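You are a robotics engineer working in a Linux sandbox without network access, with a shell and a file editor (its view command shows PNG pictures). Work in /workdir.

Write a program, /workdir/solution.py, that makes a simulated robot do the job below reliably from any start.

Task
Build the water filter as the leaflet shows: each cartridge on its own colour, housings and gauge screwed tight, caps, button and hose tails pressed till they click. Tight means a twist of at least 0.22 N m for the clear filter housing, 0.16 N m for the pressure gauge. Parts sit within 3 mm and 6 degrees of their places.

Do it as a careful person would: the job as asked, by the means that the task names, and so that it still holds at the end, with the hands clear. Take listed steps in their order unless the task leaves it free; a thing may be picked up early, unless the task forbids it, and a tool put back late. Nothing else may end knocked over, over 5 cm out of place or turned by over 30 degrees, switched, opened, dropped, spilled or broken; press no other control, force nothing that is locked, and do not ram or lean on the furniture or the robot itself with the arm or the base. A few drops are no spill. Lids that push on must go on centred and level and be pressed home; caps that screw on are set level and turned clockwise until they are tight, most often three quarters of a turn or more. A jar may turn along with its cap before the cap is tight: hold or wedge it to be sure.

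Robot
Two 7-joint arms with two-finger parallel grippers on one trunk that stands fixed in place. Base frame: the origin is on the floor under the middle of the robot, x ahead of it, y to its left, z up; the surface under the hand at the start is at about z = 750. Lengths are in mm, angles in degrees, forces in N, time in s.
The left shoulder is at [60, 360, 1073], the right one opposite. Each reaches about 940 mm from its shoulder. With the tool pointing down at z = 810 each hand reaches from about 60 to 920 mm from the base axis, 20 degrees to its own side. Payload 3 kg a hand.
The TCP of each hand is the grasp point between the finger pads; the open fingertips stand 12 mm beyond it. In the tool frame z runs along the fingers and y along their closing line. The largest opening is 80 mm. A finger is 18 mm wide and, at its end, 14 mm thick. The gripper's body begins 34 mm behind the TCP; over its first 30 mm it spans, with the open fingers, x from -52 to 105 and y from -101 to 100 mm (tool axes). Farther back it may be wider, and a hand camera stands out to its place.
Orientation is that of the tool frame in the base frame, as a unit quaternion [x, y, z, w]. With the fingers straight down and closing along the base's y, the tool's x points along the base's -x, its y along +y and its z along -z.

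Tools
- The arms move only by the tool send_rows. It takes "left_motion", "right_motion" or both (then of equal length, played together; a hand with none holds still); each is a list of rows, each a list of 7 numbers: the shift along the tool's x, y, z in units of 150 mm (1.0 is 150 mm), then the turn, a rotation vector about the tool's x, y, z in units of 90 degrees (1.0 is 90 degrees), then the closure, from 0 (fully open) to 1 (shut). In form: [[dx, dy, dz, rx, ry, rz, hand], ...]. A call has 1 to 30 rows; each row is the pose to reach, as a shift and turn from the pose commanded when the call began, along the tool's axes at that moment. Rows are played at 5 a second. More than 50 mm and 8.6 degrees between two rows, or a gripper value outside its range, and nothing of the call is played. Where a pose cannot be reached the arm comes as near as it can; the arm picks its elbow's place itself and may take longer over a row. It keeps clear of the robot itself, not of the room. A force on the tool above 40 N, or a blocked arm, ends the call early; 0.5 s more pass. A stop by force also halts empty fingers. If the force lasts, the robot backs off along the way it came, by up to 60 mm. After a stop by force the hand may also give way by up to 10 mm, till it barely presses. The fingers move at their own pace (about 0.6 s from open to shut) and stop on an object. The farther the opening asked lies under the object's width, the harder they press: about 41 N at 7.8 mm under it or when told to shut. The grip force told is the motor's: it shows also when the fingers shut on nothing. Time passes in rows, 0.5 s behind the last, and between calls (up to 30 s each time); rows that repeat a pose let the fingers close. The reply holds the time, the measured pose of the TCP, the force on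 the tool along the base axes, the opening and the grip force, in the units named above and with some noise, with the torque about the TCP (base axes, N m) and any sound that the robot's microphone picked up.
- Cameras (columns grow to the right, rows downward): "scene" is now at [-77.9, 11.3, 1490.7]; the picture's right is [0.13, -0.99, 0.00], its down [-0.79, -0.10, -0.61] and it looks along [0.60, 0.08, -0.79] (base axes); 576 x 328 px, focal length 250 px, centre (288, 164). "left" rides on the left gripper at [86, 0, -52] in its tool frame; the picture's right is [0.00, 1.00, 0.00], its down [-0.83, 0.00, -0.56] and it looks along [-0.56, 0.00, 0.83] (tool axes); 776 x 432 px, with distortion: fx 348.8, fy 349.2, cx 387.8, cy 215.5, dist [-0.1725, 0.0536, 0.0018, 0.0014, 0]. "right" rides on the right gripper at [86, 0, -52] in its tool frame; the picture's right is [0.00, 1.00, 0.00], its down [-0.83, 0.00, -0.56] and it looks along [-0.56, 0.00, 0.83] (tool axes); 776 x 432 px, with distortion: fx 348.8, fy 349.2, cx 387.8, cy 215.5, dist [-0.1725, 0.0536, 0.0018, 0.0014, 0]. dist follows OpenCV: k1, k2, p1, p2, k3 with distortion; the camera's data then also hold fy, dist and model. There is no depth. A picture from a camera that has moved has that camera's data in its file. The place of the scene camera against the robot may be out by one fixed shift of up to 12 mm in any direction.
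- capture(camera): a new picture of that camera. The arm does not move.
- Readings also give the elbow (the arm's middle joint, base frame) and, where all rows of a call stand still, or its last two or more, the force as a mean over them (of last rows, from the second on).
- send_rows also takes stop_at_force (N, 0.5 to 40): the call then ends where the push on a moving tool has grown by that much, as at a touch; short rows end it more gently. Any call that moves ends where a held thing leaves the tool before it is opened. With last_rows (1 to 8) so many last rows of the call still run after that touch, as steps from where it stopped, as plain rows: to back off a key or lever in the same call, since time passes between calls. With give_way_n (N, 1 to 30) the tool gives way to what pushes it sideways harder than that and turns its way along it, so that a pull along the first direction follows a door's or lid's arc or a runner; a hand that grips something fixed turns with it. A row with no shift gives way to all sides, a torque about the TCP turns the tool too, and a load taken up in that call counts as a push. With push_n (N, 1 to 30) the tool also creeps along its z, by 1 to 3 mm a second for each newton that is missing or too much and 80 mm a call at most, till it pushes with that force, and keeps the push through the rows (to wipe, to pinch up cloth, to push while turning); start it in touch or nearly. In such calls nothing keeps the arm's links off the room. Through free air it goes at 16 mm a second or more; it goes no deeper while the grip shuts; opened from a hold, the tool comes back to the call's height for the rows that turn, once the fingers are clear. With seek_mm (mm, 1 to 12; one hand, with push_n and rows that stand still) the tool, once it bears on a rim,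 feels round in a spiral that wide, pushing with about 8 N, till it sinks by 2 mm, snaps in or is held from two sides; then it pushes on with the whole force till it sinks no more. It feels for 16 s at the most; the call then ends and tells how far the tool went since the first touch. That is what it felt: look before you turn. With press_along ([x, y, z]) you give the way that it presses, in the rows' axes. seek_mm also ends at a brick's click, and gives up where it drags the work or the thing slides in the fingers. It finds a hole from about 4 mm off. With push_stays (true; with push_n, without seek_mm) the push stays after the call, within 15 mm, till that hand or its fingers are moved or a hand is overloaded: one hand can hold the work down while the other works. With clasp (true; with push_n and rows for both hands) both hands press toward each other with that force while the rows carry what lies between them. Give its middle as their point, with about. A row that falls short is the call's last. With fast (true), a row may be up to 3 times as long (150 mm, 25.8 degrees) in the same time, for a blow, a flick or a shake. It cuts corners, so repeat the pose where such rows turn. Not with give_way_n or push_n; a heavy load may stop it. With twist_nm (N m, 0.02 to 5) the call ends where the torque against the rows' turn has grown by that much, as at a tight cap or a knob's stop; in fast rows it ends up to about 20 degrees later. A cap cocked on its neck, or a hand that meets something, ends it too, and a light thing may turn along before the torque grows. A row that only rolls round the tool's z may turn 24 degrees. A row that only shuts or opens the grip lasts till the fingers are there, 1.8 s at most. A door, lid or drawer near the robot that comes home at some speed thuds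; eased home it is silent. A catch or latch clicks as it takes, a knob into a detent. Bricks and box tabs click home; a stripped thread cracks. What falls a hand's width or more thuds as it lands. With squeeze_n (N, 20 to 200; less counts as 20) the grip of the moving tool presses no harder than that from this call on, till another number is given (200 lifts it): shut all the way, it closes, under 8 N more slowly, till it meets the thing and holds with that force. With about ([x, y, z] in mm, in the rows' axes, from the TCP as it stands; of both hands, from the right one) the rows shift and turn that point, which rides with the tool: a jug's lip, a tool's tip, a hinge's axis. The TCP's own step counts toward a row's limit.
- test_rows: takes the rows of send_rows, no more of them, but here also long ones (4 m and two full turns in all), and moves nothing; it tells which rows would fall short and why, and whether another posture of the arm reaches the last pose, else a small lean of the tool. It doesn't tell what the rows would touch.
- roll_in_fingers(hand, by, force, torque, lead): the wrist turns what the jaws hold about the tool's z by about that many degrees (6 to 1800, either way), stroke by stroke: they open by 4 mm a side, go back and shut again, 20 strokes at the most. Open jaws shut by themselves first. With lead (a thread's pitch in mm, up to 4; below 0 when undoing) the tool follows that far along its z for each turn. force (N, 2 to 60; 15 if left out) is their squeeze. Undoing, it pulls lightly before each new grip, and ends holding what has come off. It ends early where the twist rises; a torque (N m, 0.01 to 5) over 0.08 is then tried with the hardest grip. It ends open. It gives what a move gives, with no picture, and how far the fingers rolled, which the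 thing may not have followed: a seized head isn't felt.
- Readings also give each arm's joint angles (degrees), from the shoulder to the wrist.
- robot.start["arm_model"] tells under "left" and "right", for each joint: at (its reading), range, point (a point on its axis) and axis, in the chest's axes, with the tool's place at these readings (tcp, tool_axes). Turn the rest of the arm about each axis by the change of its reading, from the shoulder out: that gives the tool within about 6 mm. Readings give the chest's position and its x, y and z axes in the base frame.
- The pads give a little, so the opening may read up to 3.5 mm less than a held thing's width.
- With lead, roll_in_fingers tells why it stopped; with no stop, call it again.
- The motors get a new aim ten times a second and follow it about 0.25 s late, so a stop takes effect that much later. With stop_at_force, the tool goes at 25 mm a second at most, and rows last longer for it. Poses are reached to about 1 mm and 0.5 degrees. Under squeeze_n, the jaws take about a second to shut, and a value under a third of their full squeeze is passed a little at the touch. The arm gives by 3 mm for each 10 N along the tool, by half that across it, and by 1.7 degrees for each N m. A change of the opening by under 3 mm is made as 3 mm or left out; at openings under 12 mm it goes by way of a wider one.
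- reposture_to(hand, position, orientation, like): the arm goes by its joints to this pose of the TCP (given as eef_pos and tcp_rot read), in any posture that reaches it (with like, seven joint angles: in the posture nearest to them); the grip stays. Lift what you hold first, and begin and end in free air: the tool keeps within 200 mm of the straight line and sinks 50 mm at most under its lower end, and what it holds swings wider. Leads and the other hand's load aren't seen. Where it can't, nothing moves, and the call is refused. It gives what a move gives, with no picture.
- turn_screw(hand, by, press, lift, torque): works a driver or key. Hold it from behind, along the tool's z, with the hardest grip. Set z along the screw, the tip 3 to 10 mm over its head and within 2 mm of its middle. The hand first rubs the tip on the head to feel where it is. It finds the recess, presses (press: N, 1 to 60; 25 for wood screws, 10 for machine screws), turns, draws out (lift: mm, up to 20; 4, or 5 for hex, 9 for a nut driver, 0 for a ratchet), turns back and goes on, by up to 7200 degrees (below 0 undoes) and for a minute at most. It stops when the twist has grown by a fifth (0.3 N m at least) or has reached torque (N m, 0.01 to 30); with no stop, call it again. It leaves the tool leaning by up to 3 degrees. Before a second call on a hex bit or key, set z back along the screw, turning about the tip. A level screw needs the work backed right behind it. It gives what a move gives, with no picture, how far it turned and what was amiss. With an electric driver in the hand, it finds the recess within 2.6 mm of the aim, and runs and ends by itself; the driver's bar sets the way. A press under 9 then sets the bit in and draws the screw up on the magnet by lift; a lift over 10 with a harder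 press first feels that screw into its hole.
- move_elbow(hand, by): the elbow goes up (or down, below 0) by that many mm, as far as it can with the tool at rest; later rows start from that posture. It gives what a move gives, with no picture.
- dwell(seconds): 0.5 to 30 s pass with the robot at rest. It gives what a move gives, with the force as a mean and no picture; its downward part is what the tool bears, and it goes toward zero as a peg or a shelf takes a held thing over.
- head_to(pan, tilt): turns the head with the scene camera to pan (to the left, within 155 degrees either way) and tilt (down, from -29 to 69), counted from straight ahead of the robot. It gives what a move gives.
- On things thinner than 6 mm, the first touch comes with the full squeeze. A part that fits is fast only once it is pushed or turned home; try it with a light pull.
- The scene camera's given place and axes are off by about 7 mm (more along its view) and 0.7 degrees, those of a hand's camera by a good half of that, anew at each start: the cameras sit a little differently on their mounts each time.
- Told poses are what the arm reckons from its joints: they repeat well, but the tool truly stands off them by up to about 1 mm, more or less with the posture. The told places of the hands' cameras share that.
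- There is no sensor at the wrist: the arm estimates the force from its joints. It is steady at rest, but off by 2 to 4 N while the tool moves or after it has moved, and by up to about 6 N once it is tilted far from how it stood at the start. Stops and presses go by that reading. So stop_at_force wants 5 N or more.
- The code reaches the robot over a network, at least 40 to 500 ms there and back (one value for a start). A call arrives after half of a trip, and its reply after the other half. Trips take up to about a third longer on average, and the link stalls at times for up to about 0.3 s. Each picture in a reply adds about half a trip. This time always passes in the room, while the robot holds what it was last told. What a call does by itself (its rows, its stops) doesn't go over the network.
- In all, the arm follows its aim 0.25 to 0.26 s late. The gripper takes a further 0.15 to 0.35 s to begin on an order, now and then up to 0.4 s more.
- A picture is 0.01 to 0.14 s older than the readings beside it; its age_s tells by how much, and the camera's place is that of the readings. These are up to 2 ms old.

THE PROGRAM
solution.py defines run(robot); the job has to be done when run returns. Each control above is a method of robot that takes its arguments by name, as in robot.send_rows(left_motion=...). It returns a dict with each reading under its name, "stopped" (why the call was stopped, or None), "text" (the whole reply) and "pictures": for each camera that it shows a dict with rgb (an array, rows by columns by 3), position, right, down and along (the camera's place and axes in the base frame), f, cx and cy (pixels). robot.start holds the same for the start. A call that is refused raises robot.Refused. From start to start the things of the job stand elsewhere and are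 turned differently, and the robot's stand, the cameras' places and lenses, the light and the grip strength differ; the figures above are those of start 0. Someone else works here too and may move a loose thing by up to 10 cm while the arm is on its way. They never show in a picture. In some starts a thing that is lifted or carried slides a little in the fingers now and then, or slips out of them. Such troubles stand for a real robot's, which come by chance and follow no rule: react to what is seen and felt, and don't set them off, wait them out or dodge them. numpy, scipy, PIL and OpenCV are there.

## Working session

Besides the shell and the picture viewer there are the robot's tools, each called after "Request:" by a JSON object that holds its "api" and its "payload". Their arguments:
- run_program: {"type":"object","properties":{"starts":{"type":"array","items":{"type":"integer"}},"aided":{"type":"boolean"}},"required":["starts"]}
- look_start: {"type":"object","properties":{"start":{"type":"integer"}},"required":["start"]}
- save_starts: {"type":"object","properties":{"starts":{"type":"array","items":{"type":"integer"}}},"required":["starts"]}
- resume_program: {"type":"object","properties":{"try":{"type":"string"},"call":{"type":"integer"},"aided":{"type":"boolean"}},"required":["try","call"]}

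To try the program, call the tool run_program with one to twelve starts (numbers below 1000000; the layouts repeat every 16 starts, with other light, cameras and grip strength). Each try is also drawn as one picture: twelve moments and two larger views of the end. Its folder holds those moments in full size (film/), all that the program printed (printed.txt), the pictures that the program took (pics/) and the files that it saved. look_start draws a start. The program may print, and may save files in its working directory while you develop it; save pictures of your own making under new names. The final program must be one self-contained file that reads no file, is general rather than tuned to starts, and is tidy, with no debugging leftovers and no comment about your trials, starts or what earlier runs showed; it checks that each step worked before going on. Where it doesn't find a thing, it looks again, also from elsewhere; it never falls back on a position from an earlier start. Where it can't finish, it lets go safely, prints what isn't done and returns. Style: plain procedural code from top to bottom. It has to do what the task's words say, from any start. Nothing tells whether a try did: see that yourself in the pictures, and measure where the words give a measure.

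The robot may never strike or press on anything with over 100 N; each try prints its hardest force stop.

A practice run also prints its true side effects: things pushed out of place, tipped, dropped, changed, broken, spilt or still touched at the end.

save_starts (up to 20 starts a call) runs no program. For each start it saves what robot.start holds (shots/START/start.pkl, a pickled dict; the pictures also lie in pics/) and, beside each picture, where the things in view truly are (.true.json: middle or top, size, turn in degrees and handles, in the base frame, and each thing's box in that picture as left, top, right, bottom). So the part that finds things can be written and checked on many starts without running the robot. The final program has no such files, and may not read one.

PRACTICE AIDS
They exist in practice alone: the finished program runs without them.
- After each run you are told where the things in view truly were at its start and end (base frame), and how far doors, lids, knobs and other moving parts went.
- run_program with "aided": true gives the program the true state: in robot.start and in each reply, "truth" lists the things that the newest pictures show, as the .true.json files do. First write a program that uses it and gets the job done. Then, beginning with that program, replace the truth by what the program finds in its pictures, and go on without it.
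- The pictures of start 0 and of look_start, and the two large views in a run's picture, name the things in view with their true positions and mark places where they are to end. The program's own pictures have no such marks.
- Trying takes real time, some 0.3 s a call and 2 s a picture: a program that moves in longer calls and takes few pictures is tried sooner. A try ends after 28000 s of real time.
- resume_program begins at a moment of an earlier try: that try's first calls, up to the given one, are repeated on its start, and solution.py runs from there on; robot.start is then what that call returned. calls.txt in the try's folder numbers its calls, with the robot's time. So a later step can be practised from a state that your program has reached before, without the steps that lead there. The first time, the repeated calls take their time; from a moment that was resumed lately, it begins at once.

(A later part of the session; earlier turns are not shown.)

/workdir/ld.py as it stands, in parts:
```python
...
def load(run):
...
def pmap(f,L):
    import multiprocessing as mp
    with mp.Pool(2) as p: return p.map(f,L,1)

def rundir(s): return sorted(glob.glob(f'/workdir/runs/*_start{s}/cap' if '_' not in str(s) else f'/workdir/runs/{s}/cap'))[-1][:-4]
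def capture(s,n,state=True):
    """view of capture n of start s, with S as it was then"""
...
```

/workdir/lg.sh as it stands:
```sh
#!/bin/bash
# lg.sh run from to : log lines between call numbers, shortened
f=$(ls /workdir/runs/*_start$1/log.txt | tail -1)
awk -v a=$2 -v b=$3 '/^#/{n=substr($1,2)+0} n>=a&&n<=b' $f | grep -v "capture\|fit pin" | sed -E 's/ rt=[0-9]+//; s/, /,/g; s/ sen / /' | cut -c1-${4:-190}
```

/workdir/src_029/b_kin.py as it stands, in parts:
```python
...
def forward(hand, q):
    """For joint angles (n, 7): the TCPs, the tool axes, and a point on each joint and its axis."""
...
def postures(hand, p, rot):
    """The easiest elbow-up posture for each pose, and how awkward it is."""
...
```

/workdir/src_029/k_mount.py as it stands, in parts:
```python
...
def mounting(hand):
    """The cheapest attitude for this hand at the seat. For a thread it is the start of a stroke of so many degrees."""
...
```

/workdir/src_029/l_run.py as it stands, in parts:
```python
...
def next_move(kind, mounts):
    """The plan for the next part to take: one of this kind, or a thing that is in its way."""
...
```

```bash
cd /workdir && ./lg.sh 268 30 100 230 | grep -v capture | head -70; grep -h "^PLAN" runs/029_start268/log.txt | head -14
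```

```text
#31 t=66.1  R14 [381.4 -159.6 1035.6] F[0.4 0.2 0.2] T-0.07 o80.0 q3=38 q7=-48 
#33 t=69.7  R13 [541.8 -367.4 1038.3] F[0.3 -1.1 1.2] T-0.06 o80.0 q3=33 q7=-81 
#35 t=73.2  R13 [330.7 -562.5 1046.6] F[0.0 0.5 0.2] T0.05 o80.0 q3=14 q7=-74 
  fit base  0.75/536 moved [-0.0,-0.0,0.0] 0.0d ERR[0.3 0.1 -0.5] tilt 0/0
STOCK base[537 19 789]t0s0.75; ring[410 -293 772]t0s0.78; ring[502 -291 772]t0s0.82; ring[594 -290 772]t0s0.80; cap[605 -178 764]t0s0.74; cap[366 -145 764]t0s0.67; cap[405 -192 764]t0s0.66; orange[500 207 810]t0s0.88; black[632 18
PLAN #36 t=73.2 button>button: right other button [325.0,322.0,760.0] tilt 88 cost 65 STAGE
#37 t=110.5  R30 [294.1 248.7 947.5] F[0.7 -1.2 0.0] T-0.1 o33.2 q3=54 q7=-65  right hand out of reach,approached as far as the arm can: row 27 (row 27: the arm would meet the other arm; short by 32.0 mm and 4.0 degrees)
#38 t=111.9  R4 [294.1 248.3 1039.7] F[1.8 -2.4 1.2] T-0.12 o33.2 q3=60 q7=-72 
#39 t=112.7  R1 [293.9 248.4 1039.7] F[1.7 -2.5 1.7] T-0.14 o33.2 q3=60 q7=-72 
#40 t=113.5  R1 [293.4 248.7 1025.3] F[0.9 -2.3 0.6] T0.07 o33.2 q3=59 q7=-71 
#41 rep t=116.1  R0 [479.0 -300.3 1025.0] F[1.1 -0.6 1.3] T-0.2 o33.2 q3=2 q7=8 
#42 t=122.6  R30 [299.7 282.4 946.4] F[1.1 -1.2 1.4] T-0.04 o33.2 q3=30 q7=-70  right hand out of reach,approached as far as the arm can: row 29 (row 29: the arm would meet the other arm; short by 13.0 mm and 4.0 degrees)
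TROUBLE #42 the right hand does not get to [292. 319. 821.]
#43 t=123.6 stop_=7 R10 [298.0 282.6 952.1] F[0.9 -1.1 1.3] T-0.18 o33.2 q3=30 q7=-70  right hand out of reach,approached as far as the arm can: row 2 (row 2: the arm would meet the other arm; short by 4.0 mm and 0.0 degrees)
#44 t=126.1  R8 [361.8 321.7 1006.3] F[1.5 -1.2 1.4] T-0.12 o80.0 q3=33 q7=-93 
#46 t=130.4  R17 [333.5 357.7 1005.9] F[1.7 -0.8 0.1] T-0.13 o80.0 q3=50 q7=-166 
#48 t=137.4  R30 [305.2 346.4 1005.4] F[1.0 -1.7 1.1] T-0.04 o80.0 q3=22 q7=8 
#49 t=141.4  R17 [293.0 340.0 1006.3] F[2.6 0.5 -0.7] T-0.01 o80.0 q3=10 q7=94 
  fit orange  0.84/75 moved [-1.2,-0.7,-0.1] 0.4d ERR[-0.5 0.4 -0.2] tilt 0/0
  fit housing  0.59/103 moved [-1.0,-0.9,1.9] 0.6d ERR[-1.6 0.2 1.7] tilt 91/90
  fit white  0.56/45 moved [-0.9,-0.8,0.7] 0.8d ERR[-0.6 -0.1 0.6] tilt 1/0
  fit tail  0.62/54 moved [-1.3,-0.4,-0.0] 1.6d ERR[-0.8 0.2 0.0] tilt 98/100
  fit tail  0.55/45 moved [-1.3,0.1,-1.3] 1.5d ERR[0.2 -0.0 -1.3] tilt 99/100
  fit button  0.59/34 moved [0.4,-0.1,1.4] 3.5d ERR[-0.0 0.3 1.0] tilt 91/90
STOCK base[537 19 789]t0s0.75; ring[410 -293 772]t0s0.78; ring[502 -291 772]t0s0.82; ring[594 -290 772]t0s0.80; cap[605 -178 764]t0s0.74; cap[366 -145 764]t0s0.67; cap[405 -192 764]t0s0.66; orange[498 207 810]t0s0.82; black[632 18
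PLAN #50 t=141.4 button>button: right other button [325.0,321.0,761.0] tilt 91 cost 68 STAGE
#51 t=158.4  R14 [302.4 320.9 904.8] F[1.1 -1.8 0.9] T0.02 o33.8 q3=56 q7=102  right hand out of reach,approached as far as the arm can: row 10 (row 10: the arm would meet the other arm; short by 19.0 mm and 6.0 degrees)
#52 t=160.3  R6 [302.9 320.4 1040.5] F[2.0 -1.1 2.5] T-0.12 o33.8 q3=65 q7=97 
#53 t=161.1  R1 [302.6 320.5 1040.6] F[1.9 -1.5 2.2] T-0.1 o33.8 q3=65 q7=97 
#54 t=161.9  R1 [302.2 321.2 1024.5] F[1.1 -1.2 2.4] T0.02 o33.8 q3=64 q7=98 
#55 rep t=164.8  R0 [480.3 -300.2 1024.9] F[0.7 -0.2 0.4] T-0.08 o33.8 q3=0 q7=8 
#56 t=169.5  R26 [309.9 295.4 945.5] F[0.5 -1.4 1.5] T-0.16 o33.8 q3=26 q7=87  right hand out of reach,approached as far as the arm can: row 20 (row 20: the arm would meet the other arm; short by 25.0 mm and 1.0 degrees)
TROUBLE #56 the right hand does not get to [304. 319. 827.]
#57 t=172.1 stop_=7 R10 [296.4 294.3 993.6] F[-0.8 -1.2 1.9] T-0.2 o33.8 q3=28 q7=86 
#58 t=179.7  R30 [362.6 321.1 1005.5] F[1.2 -0.6 1.3] T-0.13 o80.0 q3=49 q7=-89 
#59 t=180.5  R1 [362.6 321.1 1005.8] F[1.0 -0.9 1.5] T-0.12 o80.0 q3=48 q7=-89 
#61 t=185.0  R18 [334.3 357.0 1006.1] F[1.2 0.0 -0.7] T-0.04 o80.0 q3=64 q7=-161 
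#63 t=192.0  R30 [307.0 345.8 1006.5] F[1.0 -0.5 -0.2] T-0.11 o80.0 q3=39 q7=13 
#64 t=196.0  R17 [292.4 339.8 1005.7] F[-0.2 -1.8 -1.3] T-0.2 o80.0 q3=26 q7=100 
  fit orange  0.87/98 moved [0.2,-0.1,0.7] 0.6d ERR[-0.8 1.0 0.6] tilt 1/0
  fit housing  0.59/106 moved [-0.2,0.1,0.2] 0.1d ERR[-1.8 0.2 1.8] tilt 91/90
  fit white  0.58/46 moved [0.4,-0.4,1.1] 0.9d ERR[-0.7 -0.0 1.0] tilt 1/0
  fit tail  0.61/52 moved [-0.1,0.5,0.4] 0.2d ERR[-0.9 0.6 0.4] tilt 97/100
  fit tail  0.54/45 moved [0.9,-0.6,-2.3] 10.3d ERR[0.3 -0.2 -1.6] tilt 100/100
  fit button  0.61/35 moved [-0.2,0.1,0.2] 0.1d ERR[-0.2 0.3 1.2] tilt 91/90
STOCK base[537 19 789]t0s0.75; ring[410 -293 772]t0s0.78; ring[502 -291 772]t0s0.82; ring[594 -290 772]t0s0.80; cap[605 -178 764]t0s0.74; cap[366 -145 764]t0s0.67; cap[405 -192 764]t0s0.66; orange[498 207 810]t0s0.85; black[632 18
PLAN #65 t=196.0 button>button: right other button [325.0,321.0,761.0] tilt 91 cost 74 STAGE
#66 t=212.6  R30 [288.2 327.3 952.9] F[1.1 -2.1 1.3] T-0.05 o33.7 q3=65 q7=66  right hand out of reach,approached as far as the arm can: row 15 (row 15: the arm would meet the other arm; short by 5.0 mm and 6.0 degrees)
#67 t=213.9  R4 [289.5 326.6 1040.3] F[1.3 -1.1 0.0] T-0.1 o33.7 q3=70 q7=62 
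#68 t=214.7  R1 [287.9 326.8 1040.1] F[1.4 -0.9 -0.4] T-0.11 o33.7 q3=70 q7=62 
#69 t=215.5  R1 [288.8 326.9 1027.3] F[0.5 -0.5 1.9] T-0.04 o33.7 q3=69 q7=63 
#70 rep t=218.5  R0 [479.9 -300.6 1027.0] F[0.6 0.9 -0.1] T-0.04 o33.7 q3=1 q7=8 
#71 t=225.2  R30 [305.4 220.3 951.9] F[0.8 -1.8 0.7] T0.05 o33.7 q3=34 q7=-49  right hand out of reach,approached as far as the arm can: row 30 (row 30: the arm would meet the other arm; short by 22.0 mm and 7.0 degrees)
TROUBLE #71 the right hand does not get to [279. 301. 811.]
#72 t=228.3 stop_=7 R10 [286.3 216.2 974.8] F[1.3 -0.4 -0.2] T-0.24 o33.7 q3=-9 q7=-55  right hand out of reach,approached as far as the arm can: row 7 (row 7: the arm would meet the other arm; short by 5.0 mm and 0.0 degrees)
#73 t=230.3  R11 [289.8 221.8 986.7] F[0.8 -0.8 0.0] T-0.19 o80.0 q3=-8 q7=-58  right hand out of reach,approached as far as the arm can: row 3 (row 3: the arm would meet the other arm; short by 16.0 mm and 2.0 degrees)
#74 t=231.5  R3 [289.6 221.8 1039.8] F[0.5 -0.8 -0.1] T-0.14 o80.0 q3=-6 q7=-64 
#75 t=232.3  R1 [289.6 221.8 1039.5] F[0.2 -0.8 -0.1] T-0.15 o80.0 q3=-6 q7=-64 
#76 t=233.1  R1 [289.7 221.5 1034.3] F[0.6 -2.0 0.6] T0.14 o80.0 q3=-6 q7=-64 
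#77 rep t=236.1  R0 [479.7 -300.4 1033.8] F[1.3 -1.1 -0.6] T0.08 o80.0 q3=0 q7=8 
#78 t=242.8  R30 [362.2 321.7 1006.4] F[0.5 -1.4 -0.2] T-0.09 o80.0 q3=28 q7=-95 
#79 t=243.8  R2 [362.5 321.5 1005.6] F[0.3 -1.9 0.0] T-0.11 o80.0 q3=28 q7=-94 
#81 t=248.1  R17 [334.8 357.7 1005.6] F[-0.1 -0.7 0.7] T-0.13 o80.0 q3=46 q7=-168 
#83 t=255.0  R30 [307.3 345.8 1005.9] F[0.8 -0.8 1.0] T-0.04 o80.0 q3=18 q7=7 
#84 t=259.0  R17 [293.2 340.0 1005.8] F[1.1 -0.1 -0.3] T0.03 o80.0 q3=7 q7=93 
  fit orange  0.87/99 moved [0.5,-0.4,0.2] 0.5d ERR[-0.5 0.5 0.1] tilt 0/0
  fit housing  0.59/106 moved [0.1,0.0,-0.7] 0.1d ERR[-1.7 0.2 1.2] tilt 91/90
  fit white  0.58/46 moved [1.0,-0.9,1.7] 1.6d ERR[-0.7 -0.1 1.6] tilt 2/0
  fit tail  0.62/54 moved [0.2,-0.5,-0.8] 0.3d ERR[-0.7 0.1 -0.3] tilt 98/100
  fit tail  0.54/43 moved [0.0,-0.5,-0.5] 0.6d ERR[0.2 -0.7 -2.0] tilt 99/100
PLAN #36 t=73.2 button>button: right other button [325.0, 322.0, 760.0] tilt 88 cost 65 STAGE
PLAN #50 t=141.4 button>button: right other button [325.0, 321.0, 761.0] tilt 91 cost 68 STAGE
PLAN #65 t=196.0 button>button: right other button [325.0, 321.0, 761.0] tilt 91 cost 74 STAGE
PLAN #85 t=259.0 button>button: right other button [325.0, 321.0, 760.0] tilt 91 cost 78 STAGE
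PLAN #98 t=302.4 button>button: right other button [385.0, 280.0, 767.0] tilt 90 cost 84 STAGE
PLAN #111 t=339.3 button>button: right end button [459.0, -155.0, 765.0] tilt 0 cost 1 mount
PLAN #126 t=367.1 tail>in: right side tail [416.0, 154.0, 765.0] tilt 97 cost 17 mount
PLAN #164 t=450.0 tail>out: left end orange [498.0, 207.0, 810.0] tilt 0 cost 1 STAGE
PLAN #176 t=479.6 tail>out: left other tail [457.0, 204.0, 764.0] tilt 100 cost 52 STAGE
PLAN #188 t=510.6 tail>out: right side tail [489.0, -186.0, 767.0] tilt 90 cost 7 mount
PLAN #225 t=595.7 gauge>gauge: left end gauge [332.0, -220.0, 764.0] tilt 0 cost 7 mount
PLAN #296 t=742.3 ring>white: right end ring [594.0, -290.0, 772.0] tilt 0 cost 8 mount
PLAN #319 t=788.1 ring>black: right end ring [502.0, -291.0, 772.0] tilt 0 cost 7 mount
PLAN #335 t=816.7 ring>orange: right end ring [410.0, -293.0, 772.0] tilt 0 cost 11 mount
```

```bash
cd /workdir && grep -n "fit base\|^PLAN" runs/029_start264/log.txt | cut -c1-110 | awk '/PLAN/{print; next} {split($0,a,"moved "); split(a[2],b,/[][, ]+/); if (b[2]*b[2]+b[3]*b[3]>4) print}' | tail -30; cat t62.py
```

```text
39:PLAN #36 t=79.3 button>button: right end button [392.0, -64.0, 765.0] tilt 0 cost 0 mount
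63:PLAN #51 t=140.7 tail>in: right end white [370.0, 106.0, 810.0] tilt 0 cost 2 STAGE
77:PLAN #62 t=169.1 tail>in: right side tail [353.0, 43.0, 765.0] tilt 99 cost 6 mount
129:PLAN #99 t=270.1 tail>out: right other tail [334.0, 345.0, 761.0] tilt 83 cost 189 STAGE
146:PLAN #113 t=311.6 tail>out: right side tail [430.0, -155.0, 767.0] tilt 90 cost 7 mount
200:PLAN #151 t=397.9 gauge>gauge: left end black [560.0, 219.0, 810.0] tilt 0 cost 0 STAGE
214:PLAN #162 t=426.0 gauge>gauge: left end gauge [498.0, 253.0, 771.0] tilt 0 cost 8 mount
309:PLAN #234 t=583.2 ring>white: right end ring [581.0, -250.0, 772.0] tilt 0 cost 8 mount
338:PLAN #256 t=636.4 ring>white: right end ring [489.0, -250.0, 772.0] tilt 0 cost 7 mount
359:PLAN #268 t=674.7 ring>white: right end ring [490.0, -250.0, 772.0] tilt 0 cost 7 mount
387:PLAN #285 t=712.5 ring>black: right end ring [572.0, -9.0, 791.0] tilt 1 cost 9 mount
414:PLAN #301 t=742.5 ring>orange: right end ring [398.0, -250.0, 772.0] tilt 0 cost 11 mount
442:PLAN #318 t=774.0 white>white: right end white [505.0, -409.0, 803.0] tilt 0 cost 0 mount
470:PLAN #334 t=808.4 black>black: left end black [550.0, 550.0, 803.0] tilt 0 cost 1 mount
499:PLAN #351 t=849.9 orange>orange: left end orange [401.0, 355.0, 810.0] tilt 0 cost 8 mount
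527:PLAN #367 t=884.2 cap>white: left end cap [330.0, -27.0, 757.0] tilt 0 cost 0 mount
555:PLAN #383 t=917.6 cap>black: right end cap [663.0, -227.0, 757.0] tilt 0 cost 1 mount
586:PLAN #402 t=960.1 cap>orange: left other cap [340.0, -153.0, 763.0] tilt 32 cost 45 STAGE
603:PLAN #416 t=997.6 cap>orange: left end cap [385.0, -140.0, 764.0] tilt 0 cost 2 mount
632:PLAN #433 t=1033.7 housing>white: left side housing [498.0, 344.0, 784.0] tilt 91 cost 10 mount
726:  fit base  0.57/28 moved [-6.8, 8.1, 0.1] 0.1d ERR[-0.2 0.8 -0.3] tilt 0/0
729:PLAN #507 t=1210.3 housing>black: left side housing [677.0, 389.0, 776.0] tilt 91 cost 10 mount
834:PLAN #589 t=1407.5 housing>orange: right side housing [332.0, 195.0, 782.0] tilt 100 cost 13 mount
# replay the planner at given captures
from ld import *
def one(a):
    s,n,step=a
    v=capture(s,n);S['step']=step;S.update(pickle.load(open(rundir(s)+'/maps.pkl','rb')));S['shelf']=740;S['failed']=[]
    t=time.time();mounts={h:mounting(h) for h in HANDS};p=next_move(step[0],mounts)
    return s,n,p['hand'],p['use'],p['part']['kind'],middle(p['part']).round(),round(p['cost']),'askew',np.degrees(np.arcsin(abs(p['part']['rot'][:,2]@p['rot'][:,1]))).round(),p['p'].round(),round(time.time()-t,1)
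if __name__=='__main__':
    for r in pmap(one,eval(sys.argv[1])): print(*r)
```

```bash
cd /workdir && sed -n 660,729p runs/029_start264/log.txt | cut -c1-200; grep -n "^PLAN #99" -A18 runs/029_start264/log.txt | cut -c1-180
```

```text
#455 sen t=1100.2 rt=1885 stop_=7 R27 [564.4 112.6 963.7] F[2.0 0.9 -1.5] T0.14 o37.0 q3=36 q7=-49 
#456 capture right
  fit base  0.49/16 moved [0.1, 0.4, 0.1] 0.0d ERR[-0.4 0.7 -0.4] tilt 0/0
  fit housing right 0.40/8 moved [-0.0, 0.3, -0.7] 0.1d 8 9 -2 -9 ERR[0.5 0.1 -0.2] tilt 0/0
#457 sen t=1103.2 rt=1891 stop_=7 R13 [564.8 111.7 953.6] F[0.7 -1.6 -0.8] T0.13 o37.0 q3=35 q7=-49 STOP row 8 (right hand): F changed by as much as was asked; cp now lies on the row's line, as far al
#458 sen t=1104.4 rt=1893 stop_=7 R8 [564.8 111.8 953.6] F[-1.1 -2.9 0.2] T0.14 o37.0 q3=35 q7=-49 STOP row 2 (right hand): F changed by as much as was asked; cp now lies on the row's line, as far alo
  height housing 45.41 aside [-0.1, -1.3, 0.0] clicked False
#459 sen t=1108.7 rt=1900 push_=6 twist=0.45 R18 [563.8 116.1 952.5] F[-7.9 -2.7 6.2] T0.05 o37.0 q3=12 q7=77 
#460 sen t=1110.9 rt=1903 squee=200 R1 [562.7 116.3 952.3] F[-0.3 1.8 0.0] T0.01 o49.0 q3=12 q7=77 
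stroke housing went 134.75 total 134.75 level 44.31 44.31 snug False twist 0.04 -0.09
#461 sen t=1113.3 rt=1904  R7 [565.4 116.2 953.1] F[0.1 0.0 -1.4] T0.23 o49.0 q3=33 q7=-49 
#462 sen t=1114.4 rt=1905  R2 [565.5 113.6 953.2] F[0.2 0.4 -1.7] T0.25 o49.0 q3=33 q7=-49 
#463 sen t=1116.2 rt=1907 squee=200 R1 [564.2 113.3 953.1] F[-3.6 -0.8 0.4] T0.1 o37.0 q3=33 q7=-49 
#464 sen t=1120.6 rt=1913 push_=6 twist=0.45 R18 [563.7 116.5 952.4] F[-3.7 7.9 3.8] T0.15 o37.0 q3=10 q7=76 
#465 sen t=1122.9 rt=1917 squee=200 R1 [561.7 117.4 951.5] F[1.2 1.8 -1.2] T0.15 o48.8 q3=10 q7=77 
stroke housing went 134.66 total 269.41 level 43.62 43.62 snug False twist -0.0 0.05
#466 sen t=1125.0 rt=1918  R7 [566.6 112.5 952.7] F[-0.7 2.2 -0.7] T0.09 o48.8 q3=31 q7=-50 
#467 sen t=1126.1 rt=1919  R2 [565.5 113.6 951.8] F[-0.2 1.8 -0.1] T0.06 o48.8 q3=31 q7=-50 
#468 sen t=1128.0 rt=1921 squee=200 R1 [564.5 113.4 952.7] F[-2.9 -0.3 -0.4] T0.09 o37.0 q3=31 q7=-50 
#469 sen t=1132.3 rt=1931 push_=6 twist=0.45 R18 [563.4 116.8 951.7] F[-3.5 7.7 5.3] T-0.04 o37.0 q3=8 q7=76 
#470 sen t=1134.6 rt=1934 squee=200 R1 [561.9 117.4 951.5] F[0.7 1.6 -0.3] T0.0 o49.0 q3=8 q7=77 
stroke housing went 134.86 total 404.27 level 42.63 42.63 snug False twist -0.04 -0.13
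#471 sen t=1136.7 rt=1936  R7 [566.0 113.3 951.1] F[0.3 1.0 -1.7] T0.09 o49.0 q3=30 q7=-51 
#472 sen t=1137.8 rt=1937  R2 [565.1 113.3 951.6] F[0.4 0.5 -1.7] T0.21 o49.0 q3=30 q7=-50 
#473 sen t=1139.7 rt=1939 squee=200 R1 [564.9 113.1 951.5] F[0.1 0.7 -1.7] T0.16 o37.0 q3=30 q7=-50 
#474 sen t=1144.0 rt=1947 push_=6 twist=0.45 R18 [563.1 117.0 950.5] F[-4.1 5.4 5.6] T0.22 o37.0 q3=6 q7=76 
#475 sen t=1146.0 rt=1949 squee=200 R1 [561.8 117.6 950.3] F[0.6 0.5 -0.9] T0.2 o49.0 q3=6 q7=76 
stroke housing went 134.81 total 539.09 level 41.63 41.63 snug False twist 0.02 0.06
#476 sen t=1148.1 rt=1951  R7 [565.3 113.1 951.1] F[0.9 0.5 -1.5] T0.18 o49.0 q3=28 q7=-51 
#477 sen t=1149.2 rt=1951  R2 [565.5 112.5 949.9] F[1.6 0.9 -1.5] T0.01 o49.0 q3=28 q7=-51 
#478 sen t=1151.0 rt=1953 squee=200 R1 [565.1 112.5 950.0] F[1.1 0.5 -1.5] T0.16 o37.0 q3=28 q7=-50 
#479 sen t=1155.4 rt=1960 push_=6 twist=0.45 R18 [562.8 117.2 949.2] F[-3.5 8.0 6.1] T0.1 o37.0 q3=5 q7=76 
#480 sen t=1157.6 rt=1963 squee=200 R1 [561.6 117.7 948.8] F[0.7 0.5 -0.3] T0.03 o49.0 q3=5 q7=76 
stroke housing went 135.1 total 674.19 level 40.83 40.83 snug False twist 0.07 -0.06
#481 sen t=1159.8 rt=1964  R7 [566.4 112.6 949.8] F[1.3 1.4 -2.5] T0.12 o49.0 q3=28 q7=-52 
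#482 sen t=1160.9 rt=1965  R2 [564.6 113.5 949.2] F[2.0 1.1 -2.7] T0.11 o49.0 q3=28 q7=-51 
#483 sen t=1162.8 rt=1968 squee=200 R1 [565.0 113.7 949.0] F[3.5 2.8 -2.4] T-0.04 o36.8 q3=28 q7=-51 
#484 sen t=1169.9 rt=1981 push_=6 twist=0.45 R18 [562.6 117.2 947.9] F[-0.9 5.3 6.5] T0.18 o36.8 q3=5 q7=75 
#485 sen t=1171.7 rt=1984 squee=200 R1 [562.5 117.2 947.8] F[2.1 0.5 -0.4] T0.15 o48.8 q3=5 q7=75 
stroke housing went 134.68 total 808.86 level 39.73 39.73 snug False twist 0.03 0.22
#486 sen t=1173.8 rt=1985  R7 [565.6 113.3 947.9] F[0.9 -0.2 0.3] T0.13 o48.8 q3=27 q7=-52 
#487 sen t=1174.9 rt=1986  R2 [565.3 113.1 947.9] F[1.1 0.1 0.0] T0.1 o48.8 q3=27 q7=-51 
#488 sen t=1176.8 rt=1989 squee=200 R1 [565.5 113.1 947.9] F[1.2 0.0 -0.1] T0.12 o36.8 q3=27 q7=-51 
#489 sen t=1181.1 rt=1999 push_=6 twist=0.45 R18 [562.2 117.4 946.7] F[-1.6 9.5 4.7] T0.24 o36.8 q3=4 q7=75 
#490 sen t=1183.0 rt=2003 squee=200 R1 [562.1 117.5 946.6] F[0.7 0.4 -1.2] T0.22 o48.8 q3=4 q7=76 
stroke housing went 134.98 total 943.84 level 38.61 38.53 snug False twist 0.02 0.12
#491 sen t=1185.2 rt=2004  R7 [564.8 112.6 946.5] F[0.9 1.0 -0.5] T0.14 o48.8 q3=26 q7=-52 
#492 sen t=1186.3 rt=2005  R2 [565.8 112.4 947.5] F[0.7 0.9 -0.4] T0.14 o48.8 q3=26 q7=-52 
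#493 sen t=1188.2 rt=2007 squee=200 R1 [565.7 112.4 947.4] F[0.7 0.9 -0.4] T0.14 o36.8 q3=26 q7=-52 
#494 sen t=1192.5 rt=2015 push_=6 twist=0.45 R18 [562.6 117.2 946.4] F[-4.6 5.9 4.8] T0.21 o36.8 q3=4 q7=75 
#495 sen t=1194.2 rt=2017 squee=200 R1 [562.1 117.4 946.2] F[0.4 -0.4 -2.1] T0.17 o48.8 q3=4 q7=75 
stroke housing went 134.72 total 1078.56 level 37.61 37.61 snug False twist 0.04 0.07
#496 sen t=1196.4 rt=2019  R7 [564.8 113.5 945.9] F[-0.3 2.5 -2.4] T0.15 o48.8 q3=26 q7=-52 
#497 sen t=1197.5 rt=2019  R2 [565.6 112.9 946.7] F[-0.6 2.4 -2.6] T0.16 o48.8 q3=26 q7=-52 
#498 sen t=1199.4 rt=2022 squee=200 R1 [565.9 112.9 946.8] F[-0.5 1.9 -2.2] T0.17 o36.8 q3=26 q7=-52 
#499 sen t=1200.7 rt=2025 push_=6 twist=0.45 R18 [565.2 112.8 946.6] F[-0.4 3.3 -1.2] T-0.29 o36.8 q3=24 q7=-43 STOP row 3 (right hand): the torque grew by the amount asked; cp is now the measured one
#500 sen t=1201.8 rt=2027 squee=200 R1 [565.7 112.9 946.7] F[1.3 2.5 -2.2] T0.23 o48.8 q3=24 q7=-43 
stroke housing went 10.11 total 1098.56 level 37.52 37.41 snug False twist -0.52 -0.46
#501 sen t=1202.9 rt=2028  R2 [565.3 113.4 950.5] F[1.9 1.7 -0.9] T0.04 o48.8 q3=26 q7=-53 
#502 sen t=1204.0 rt=2029  R2 [565.3 112.4 945.7] F[1.9 2.1 -0.4] T0.31 o48.8 q3=26 q7=-52 
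#503 sen t=1205.9 rt=2031 squee=200 R1 [565.6 112.9 946.1] F[2.3 2.7 -0.5] T0.09 o37.1 q3=26 q7=-52 
#504 sen t=1206.8 rt=2032  R1 [565.8 112.7 946.3] F[1.7 1.1 3.1] T0.65 o37.1 q3=26 q7=-51 
#505 sen t=1208.8 rt=2035 squee=200 R1 [565.8 112.6 946.3] F[1.8 2.4 -0.7] T0.02 o49.1 q3=26 q7=-51 
stroke housing went 0.82 total 1118.56 level 37.72 37.72 snug True twist 0.63 0.56
#506 sen t=1210.3 rt=2036  R4 [565.3 113.0 1004.1] F[2.1 1.0 -1.8] T0.09 o49.1 q3=27 q7=-51 
#507 capture right
  fit base  0.57/28 moved [-6.8, 8.1, 0.1] 0.1d ERR[-0.2 0.8 -0.3] tilt 0/0
  fit housing  0.49/21 moved [-0.4, -0.2, 0.0] 0.2d 21 19 18 ERR[-0.2 0.5 -0.6] tilt 0/0
seated housing [-0.4, -0.2, 0.0] 0.23
PLAN #507 t=1210.3 housing>black: left side housing [677.0, 389.0, 776.0] tilt 91 cost 10 mount
129:PLAN #99 t=270.1 tail>out: right other tail [334.0, 345.0, 761.0] tilt 83 cost 189 STAGE
130-#100 sen t=275.9 rt=985  L20 [299.3 580.1 1119.6] F[1.0 -1.0 0.8] T0.05 o21.7 q3=-4 q7=-40 
131-#101 sen t=283.6 rt=990  R30 [327.4 338.3 945.2] F[0.8 0.3 -0.4] T0.1 o33.0 q3=44 q7=58 
132-#102 sen t=285.4 rt=991  R5 [326.9 338.2 825.4] F[0.6 2.0 -0.7] T0.09 o33.0 q3=40 q7=60 
133-#103 capture right
134-  fit tail  0.37/6 moved [-1.0, 2.0, -0.1] 2.4d ERR[0.3 0.1 0.2] tilt 81/82
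135-#104 sen t=289.6 rt=997 stop_=7 R16 [325.6 339.8 769.7] F[0.2 1.6 0.4] T0.08 o33.0 q3=37 q7=62 STOP row 15 (right hand): F changed by as much as was asked; cp now lies on the r
136-#105 sen t=291.4 rt=1002 stop_=7 R5 [325.5 339.9 769.7] F[0.0 1.3 1.1] T0.05 o33.1 q3=37 q7=62 STOP row 5 (right hand): F changed by as much as was asked; cp now lies on the ro
137-#106 sen t=293.6 rt=1006 squee=200 R1 [325.7 340.9 769.9] F[0.2 0.6 3.2] T0.08 o16.7 q3=37 q7=62 
138-#107 capture right
139-  fit tail right 0.14/-4 moved [-0.1, 0.1, 0.2] 0.5d ERR[0.1 -0.1 0.2] tilt 82/82
140-#108 sen t=295.7 rt=1011 stop_=7 R5 [325.2 340.6 788.9] F[0.1 1.3 -0.6] T0.13 o16.7 q3=38 q7=62 
141-#109 sen t=303.7 rt=1020  R29 [425.5 -152.2 797.2] F[0.4 1.2 -0.2] T0.08 o16.7 q3=38 q7=79 
142-#110 sen t=306.8 rt=1024 stop_=7 R10 [424.7 -149.6 776.6] F[0.8 0.7 0.6] T0.15 o16.7 q3=32 q7=83 STOP row 10 (right hand): F changed by as much as was asked; cp now lies on the
143-#111 sen t=308.3 rt=1026  R2 [424.7 -149.6 776.6] F[0.6 0.7 0.1] T0.15 o28.7 q3=32 q7=83 
144-#112 sen t=310.3 rt=1028 stop_=7 R6 [427.5 -152.1 802.2] F[0.7 1.4 -1.6] T0.17 o28.7 q3=38 q7=79 
145-#113 sen t=311.6 rt=1028  R3 [430.3 -155.9 835.8] F[0.7 0.6 -3.0] T0.15 o28.7 q3=47 q7=73 
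146-PLAN #113 t=311.6 tail>out: right side tail [430.0, -155.0, 767.0] tilt 90 cost 7 mount
147-#114 sen t=314.8 rt=1031  R7 [423.4 -148.3 832.9] F[1.8 0.9 -1.3] T0.17 o31.7 q3=39 q7=88 
```

```bash
cd /workdir && cat > t66.py <<'E'
from ld import *
import re
def one(a):
    s,n,step=a
    v=capture(s,n);S['step']=step;S.update(pickle.load(open(rundir(s)+'/maps.pkl','rb')));S['shelf']=740
    if n==35: S['failed']=[]
    mounts={h:mounting(h) for h in HANDS};p=next_move(step[0],mounts)
    h=p['hand'];out=[s,n,h,p['use'],p['part']['kind'],round(p['cost']),p['width'],p['p'].round(),'z',p['rot'][:,2].round(2),'x',p['rot'][:,0].round(2)]
    for up in (0,60):
        q,_=postures(h,p['p']-up*p['rot'][:,2],p['rot']);pts=forward(h,q)[2][0]
        sh=np.array([60,360*SIDE[OTHER[h]],1073.])
        out+=['| wrist',pts[5].round(),'d',np.linalg.norm(pts[5]-sh).round(),'elbow',pts[3].round()]
    return out
if __name__=='__main__':
    B=('button','button')
    for r in pmap(one,[(268,35,B),(268,49,B),(268,64,B),(268,84,B),(264,98,('tail','out'))]): print(*r)
    q,_=postures('left',np.array([300,580,1120.]),DOWN) if 'arms' in S else (None,None)
E
python3 t66.py; ls runs/029_start264/cap | sort -n | sed -n 20,30p; ./lg.sh 268 85 112 200 | grep -v "^  fit\|STOCK"
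```

```text
46.pkl
53.pkl
56.pkl
64.pkl
67.pkl
72.pkl
74.pkl
79.pkl
84.pkl
86.pkl
103.pkl
PLAN #85 t=259.0 button>button: right other button [325.0,321.0,760.0] tilt 91 cost 78 STAGE
#86 t=276.5  R30 [309.2 321.2 873.6] F[0.6 -0.8 2.4] T-0.02 o33.5 q3=31 q7=-68 
#87 t=279.1  R10 [313.0 316.8 828.0] F[0.6 -0.5 0.3] T-0.14 o33.5 q3=34 q7=-109 
#89 t=283.4 stop_=7 R16 [321.7 320.0 768.3] F[1.0 -0.1 1.6] T-0.26 o33.5 q3=31 q7=-109 
#90 t=284.6 squee=200 R1 [321.7 320.0 768.3] F[1.1 0.0 1.8] T-0.28 o21.2 q3=31 q7=-109 
#92 t=286.4 stop_=7 R5 [322.6 319.9 789.1] F[1.1 -0.9 1.6] T-0.21 o21.2 q3=32 q7=-109 
#93 t=294.4  R30 [377.8 268.9 801.2] F[1.3 -0.3 1.3] T-0.05 o21.1 q3=-0 q7=16 
#94 t=295.3  R1 [379.1 268.8 799.8] F[1.1 -0.4 1.6] T-0.05 o21.1 q3=-1 q7=17 
#95 t=298.1 stop_=7 R11 [384.5 278.5 779.5] F[0.6 0.0 3.6] T0.02 o19.0 q3=-1 q7=17 
#96 t=299.5  R2 [384.5 277.5 779.2] F[1.7 -0.4 0.8] T0.04 o31.0 q3=-1 q7=17 
#97 t=301.3 stop_=7 R6 [378.4 267.9 802.7] F[0.0 -0.6 0.6] T-0.14 o31.0 q3=-2 q7=17 
#98 t=302.4  R3 [369.9 253.6 832.8] F[2.2 -0.9 1.3] T-0.11 o31.0 q3=-1 q7=17 
PLAN #98 t=302.4 button>button: right other button [385.0,280.0,767.0] tilt 90 cost 84 STAGE
#99 t=310.0  R30 [387.1 287.5 849.7] F[0.0 0.7 1.3] T-0.13 o33.8 q3=42 q7=-166 
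#100 t=311.4  R4 [388.5 287.8 834.9] F[1.5 -1.4 -0.1] T-0.08 o33.8 q3=42 q7=-173 
#102 t=315.6 stop_=7 R16 [389.5 279.8 775.7] F[0.5 0.1 0.1] T0.04 o33.8 q3=40 q7=-171 
#103 t=316.6 squee=200 R1 [390.2 279.0 775.3] F[0.7 -0.5 0.3] T-0.09 o21.6 q3=40 q7=-172 
#105 t=318.5 stop_=7 R5 [390.2 279.6 795.1] F[1.6 -1.4 0.6] T-0.12 o21.6 q3=40 q7=-172 
#106 t=326.6  R30 [434.3 27.2 875.1] F[0.5 1.2 0.8] T0.08 o21.6 q3=29 q7=-58 
#107 t=332.0  R24 [470.5 -175.0 795.5] F[0.7 0.0 -0.7] T0.1 o21.6 q3=9 q7=28 
#108 t=335.0 stop_=7 R12 [461.9 -159.3 777.8] F[0.8 -1.0 -1.4] T0.03 o21.6 q3=11 q7=26 
#109 t=336.4  R2 [461.9 -159.4 777.4] F[0.0 -0.6 -1.2] T-0.08 o33.6 q3=11 q7=26 
#110 t=338.1 stop_=7 R6 [470.9 -174.5 796.3] F[0.7 0.1 0.4] T-0.09 o33.6 q3=9 q7=28 
#111 t=339.3  R3 [482.3 -195.3 820.5] F[0.5 1.2 -0.7] T0.0 o33.6 q3=8 q7=30 
PLAN #111 t=339.3 button>button: right end button [459.0,-155.0,765.0] tilt 0 cost 1 mount
#112 t=344.3  R18 [459.2 -155.1 834.9] F[0.0 0.6 0.3] T0.07 o33.6 q3=7 q7=14 multiprocessing.pool.RemoteTraceback: 
"""
Traceback (most recent call last):
  File "/workdir/t66.py", line 5, in one
    v=capture(s,n);S['step']=step;S.update(pickle.load(open(rundir(s)+'/maps.pkl','rb')));S['shelf']=740
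  File "/workdir/ld.py", line 57, in capture
    d=pickle.load(open(f'{rundir(s)}/cap/{n}.pkl','rb'))
                  ~~~~^^^^^^^^^^^^^^^^^^^^^^^^^^^^^^^^^
FileNotFoundError: [Errno 2] No such file or directory: '/workdir/runs/029_start268/cap/49.pkl'
"""

The above exception was the direct cause of the following exception:

Traceback (most recent call last):
  File "/workdir/t66.py", line 16, in <module>
    for r in pmap(one,[(268,35,B),(268,49,B),(268,64,B),(268,84,B),(264,98,('tail','out'))]): print(*r)
             ~~~~^^^^^^^^^^^^^^^^^^^^^^^^^^^^^^^^^^^^^^^^^^^^^^^^^^^^^^^^^^^^^^^^^^^^^^^^^^^
  File "/workdir/ld.py", line 52, in pmap
    with mp.Pool(2) as p: return p.map(f,L,1)
                                 ~~~~~^^^^^^^
FileNotFoundError: [Errno 2] No such file or directory: '/workdir/runs/029_start268/cap/49.pkl'
```

```bash
cd /workdir && ls runs/029_start268/cap | sort -n | sed -n 14,34p | tr '\n' ' '; sed -n 45,70p ld.py; python3 - <<'E'
import pickle,numpy as np
for n in (88,91,101):
    d=pickle.load(open(f'/workdir/runs/029_start268/cap/{n}.pkl','rb'));r=d['r']
    print(n,r['right_eef_pos'],r['right_tcp_rot'],r['right_joint angles'],r['right_elbow'],'L',r['left_eef_pos'],r['left_joint angles'],r['left_elbow'])
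    for f in d['S']['failed']: print('   failed',f['hand'],f['use'],f['width'],round(f['cost']),f['p'].round(),'z',f['rot'][:,2].round(2),'x',f['rot'][:,0].round(2))
    if n==88: print([ (t['kind'],t['p'].round(),t['rot'][:,2].round(2)) for t in d['S']['things'] if t['kind']=='button'])
E
```

```text
32.pkl 34.pkl 36.pkl 45.pkl 47.pkl 50.pkl 60.pkl 62.pkl 65.pkl 80.pkl 82.pkl 85.pkl 88.pkl 91.pkl 101.pkl 104.pkl 113.pkl 116.pkl 119.pkl 121.pkl 128.pkl     V,T,d=loadc(run);S['things'],S['gain']=pickle.load(open(f'/workdir/v/things_{run}.pkl','rb'));find_leaflet(S['pts']);return V,T,d
def tilt(t): return angle_between(t['rot'][:,2],UP)
def true_of(g,TT):
    c=[t for t in TT if t['kind']==g['kind']]
    return min(c,key=lambda t:np.linalg.norm(np.array(t['t']['centre'])-middle(g)))['t'] if c else None
def pmap(f,L):
    import multiprocessing as mp
    with mp.Pool(2) as p: return p.map(f,L,1)

def rundir(s): return sorted(glob.glob(f'/workdir/runs/*_start{s}/cap' if '_' not in str(s) else f'/workdir/runs/{s}/cap'))[-1][:-4]
def capture(s,n,state=True):
    """view of capture n of start s, with S as it was then"""
    d=pickle.load(open(f'{rundir(s)}/cap/{n}.pkl','rb'))
    if state: S.update(d['S']); S.update(aim={},busy=d['cam'],clicked=False,spot=None);S['lost']=S.get('lost') or set();S['failed']=S.get('failed') or [];S['failures']=0
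    keep=S.get('reading'); S['reading']=d['r']
    d['pic']['rgb']=cv2.imdecode(d['pic']['rgb'],1)
    v=make_view(d['pic'],d['cam']);v['n']=n;v['truth']=d['truth'] or [];v['r']=d['r']
    if not state and keep: S['reading']=keep
    return v
def caps(s): return sorted(int(os.path.basename(f)[:-4]) for f in glob.glob(f'{rundir(s)}/cap/*.pkl'))
def nearest(kind,p): return min(things_of(kind),key=lambda t:np.linalg.norm(middle(t)-p))
def true_near(v,thing):
    nm={"base": "filter base", "ring": "sealing ring", "white": "white sed", "black": "black carbon", "orange": "orange resin", "tail": "hose tail", "button": "button", "gauge": "gauge", "cap": "end cap", "housing": "housing"}[thing['kind']]
    c=[t for t in v['truth'] if nm in t['name']]
    return min(c,key=lambda t:np.linalg.norm(middle(thing)-t['centre'])) if c else None
note_fit=note_stock=note_height=note_plan=note_trouble=lambda *a:None
88 [313.0, 316.8, 828.0] [0.975, 0.21, 0.074, -0.017] [43.2, 52.2, 34.3, 86.9, -45.0, 48.4, -108.6] [240.9, -127.1, 1213.2] L [299.7, 579.8, 1120.1] [-41.2, -42.9, -1.0, 150.0, -0.9, 72.7, -41.6] [-56.9, 259.1, 1360.9]
   failed right other 18.7 65 [319. 321. 768.] z [ 0.45  0.04 -0.89] x [0.89 0.07 0.45]
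   failed right other 18.7 68 [321. 321. 769.] z [ 0.29  0.03 -0.96] x [-0.95 -0.11 -0.29]
   failed right other 18.7 74 [318. 319. 769.] z [ 0.64  0.29 -0.71] x [0.64 0.29 0.71]
   failed right other 18.7 78 [322. 320. 769.] z [ 0.14  0.06 -0.99] x [0.9  0.41 0.16]
[('button', array([333., 322., 761.]), array([-0.99, -0.11, -0.01]))]
91 [321.7, 320.0, 768.3] [0.973, 0.218, 0.078, -0.016] [45.5, 59.2, 31.0, 82.6, -47.9, 44.9, -108.7] [245.0, -111.2, 1174.0] L [299.7, 579.9, 1120.0] [-41.2, -42.9, -1.0, 150.0, -0.9, 72.7, -41.6] [-56.9, 259.1, 1360.9]
   failed right other 18.7 65 [319. 321. 768.] z [ 0.45  0.04 -0.89] x [0.89 0.07 0.45]
   failed right other 18.7 68 [321. 321. 769.] z [ 0.29  0.03 -0.96] x [-0.95 -0.11 -0.29]
   failed right other 18.7 74 [318. 319. 769.] z [ 0.64  0.29 -0.71] x [0.64 0.29 0.71]
   failed right other 18.7 78 [322. 320. 769.] z [ 0.14  0.06 -0.99] x [0.9  0.41 0.16]
101 [388.5, 287.8, 834.9] [0.796, 0.604, -0.04, 0.028] [35.7, 60.8, 42.1, 72.1, -40.4, 67.7, -172.9] [276.0, -137.0, 1173.8] L [299.7, 579.8, 1120.0] [-41.1, -42.9, -1.1, 150.0, -0.9, 72.7, -41.6] [-56.9, 259.1, 1360.9]
   failed right other 18.7 65 [319. 321. 768.] z [ 0.45  0.04 -0.89] x [0.89 0.07 0.45]
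   failed right other 18.7 68 [321. 321. 769.] z [ 0.29  0.03 -0.96] x [-0.95 -0.11 -0.29]
   failed right other 18.7 74 [318. 319. 769.] z [ 0.64  0.29 -0.71] x [0.64 0.29 0.71]
   failed right other 18.7 84 [386. 282. 775.] z [-0.03 -0.09 -1.  ] x [ 0.26  0.96 -0.1 ]
```

```bash
cd /workdir && grep -h "^TROUBLE" runs/02[4-9]_start*/log.txt | sed -E 's/#[0-9]+ //; s/\[.*//' | sort | uniq -c | sort -rn; grep -n "360" src/*.py | grep -v "arange\|linspace\|% 360\|/ 360" | cut -c1-190
```

```text
     20 TROUBLE the housing is not where it was
     13 TROUBLE no hand can get at the housing
     12 TROUBLE the ring has slipped
     12 TROUBLE the button is not where it was
     12 TROUBLE no hand can get at the button
      8 TROUBLE the gauge is not where it was
      6 TROUBLE the right hand does not get to 
      5 TROUBLE the housing is not to be seen
      5 TROUBLE the fingers did not get the ring
      5 TROUBLE the fingers did not get the button
      4 TROUBLE the fingers did not get the cap
      3 TROUBLE the housing has slipped
      3 TROUBLE the fingers did not get the gauge
      3 TROUBLE the cap is not where it was
      3 TROUBLE reposture_to was refused: it found no way there; nothing moved
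      2 TROUBLE the white has slipped
      2 TROUBLE the tail has slipped
      2 TROUBLE the right hand was stopped on its way
      2 TROUBLE the cap has slipped
      1 TROUBLE the tail is not where it was
      1 TROUBLE the tail does not click
      1 TROUBLE the orange is not where it was
      1 TROUBLE the orange has slipped
      1 TROUBLE the left hand does not get to 
      1 TROUBLE the housing does not come free
      1 TROUBLE the gauge is not seen on its seat
      1 TROUBLE the gauge has slipped
      1 TROUBLE the fingers do not get down beside the orange
      1 TROUBLE the fingers do not come away from the ring
      1 TROUBLE the fingers did not get the housing
      1 TROUBLE the button is not to be seen
      1 TROUBLE the button has slipped
      1 TROUBLE the black has slipped
src/b_kin.py:50:    bearing = np.degrees(np.arctan2(p[:, 1] - 360 * SIDE[hand], p[:, 0] - 60))
src/h_clear.py:95:    outward = (between - (60, 360 * SIDE[hand], 0)) * (1, 1, 0)
src/i_look.py:7:            (500, 110, -20, 20, 360), (450, 40, -60, 0, 400), (540, 360, -100, 24, 370), (350, 540, -50, 20, 380)]
src/j_take.py:17:    axis, outward, leaned = part["rot"][:, 2], (middle(part) - (60, np.copysign(360, part["p"][1]), 0)) * (1, 1, 0), []
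src/j_take.py:242:    return np.abs(np.hypot(spots[:, 0] - 60, spots[:, 1] - 360 * SIDE[hand]) - 510) < 230
```

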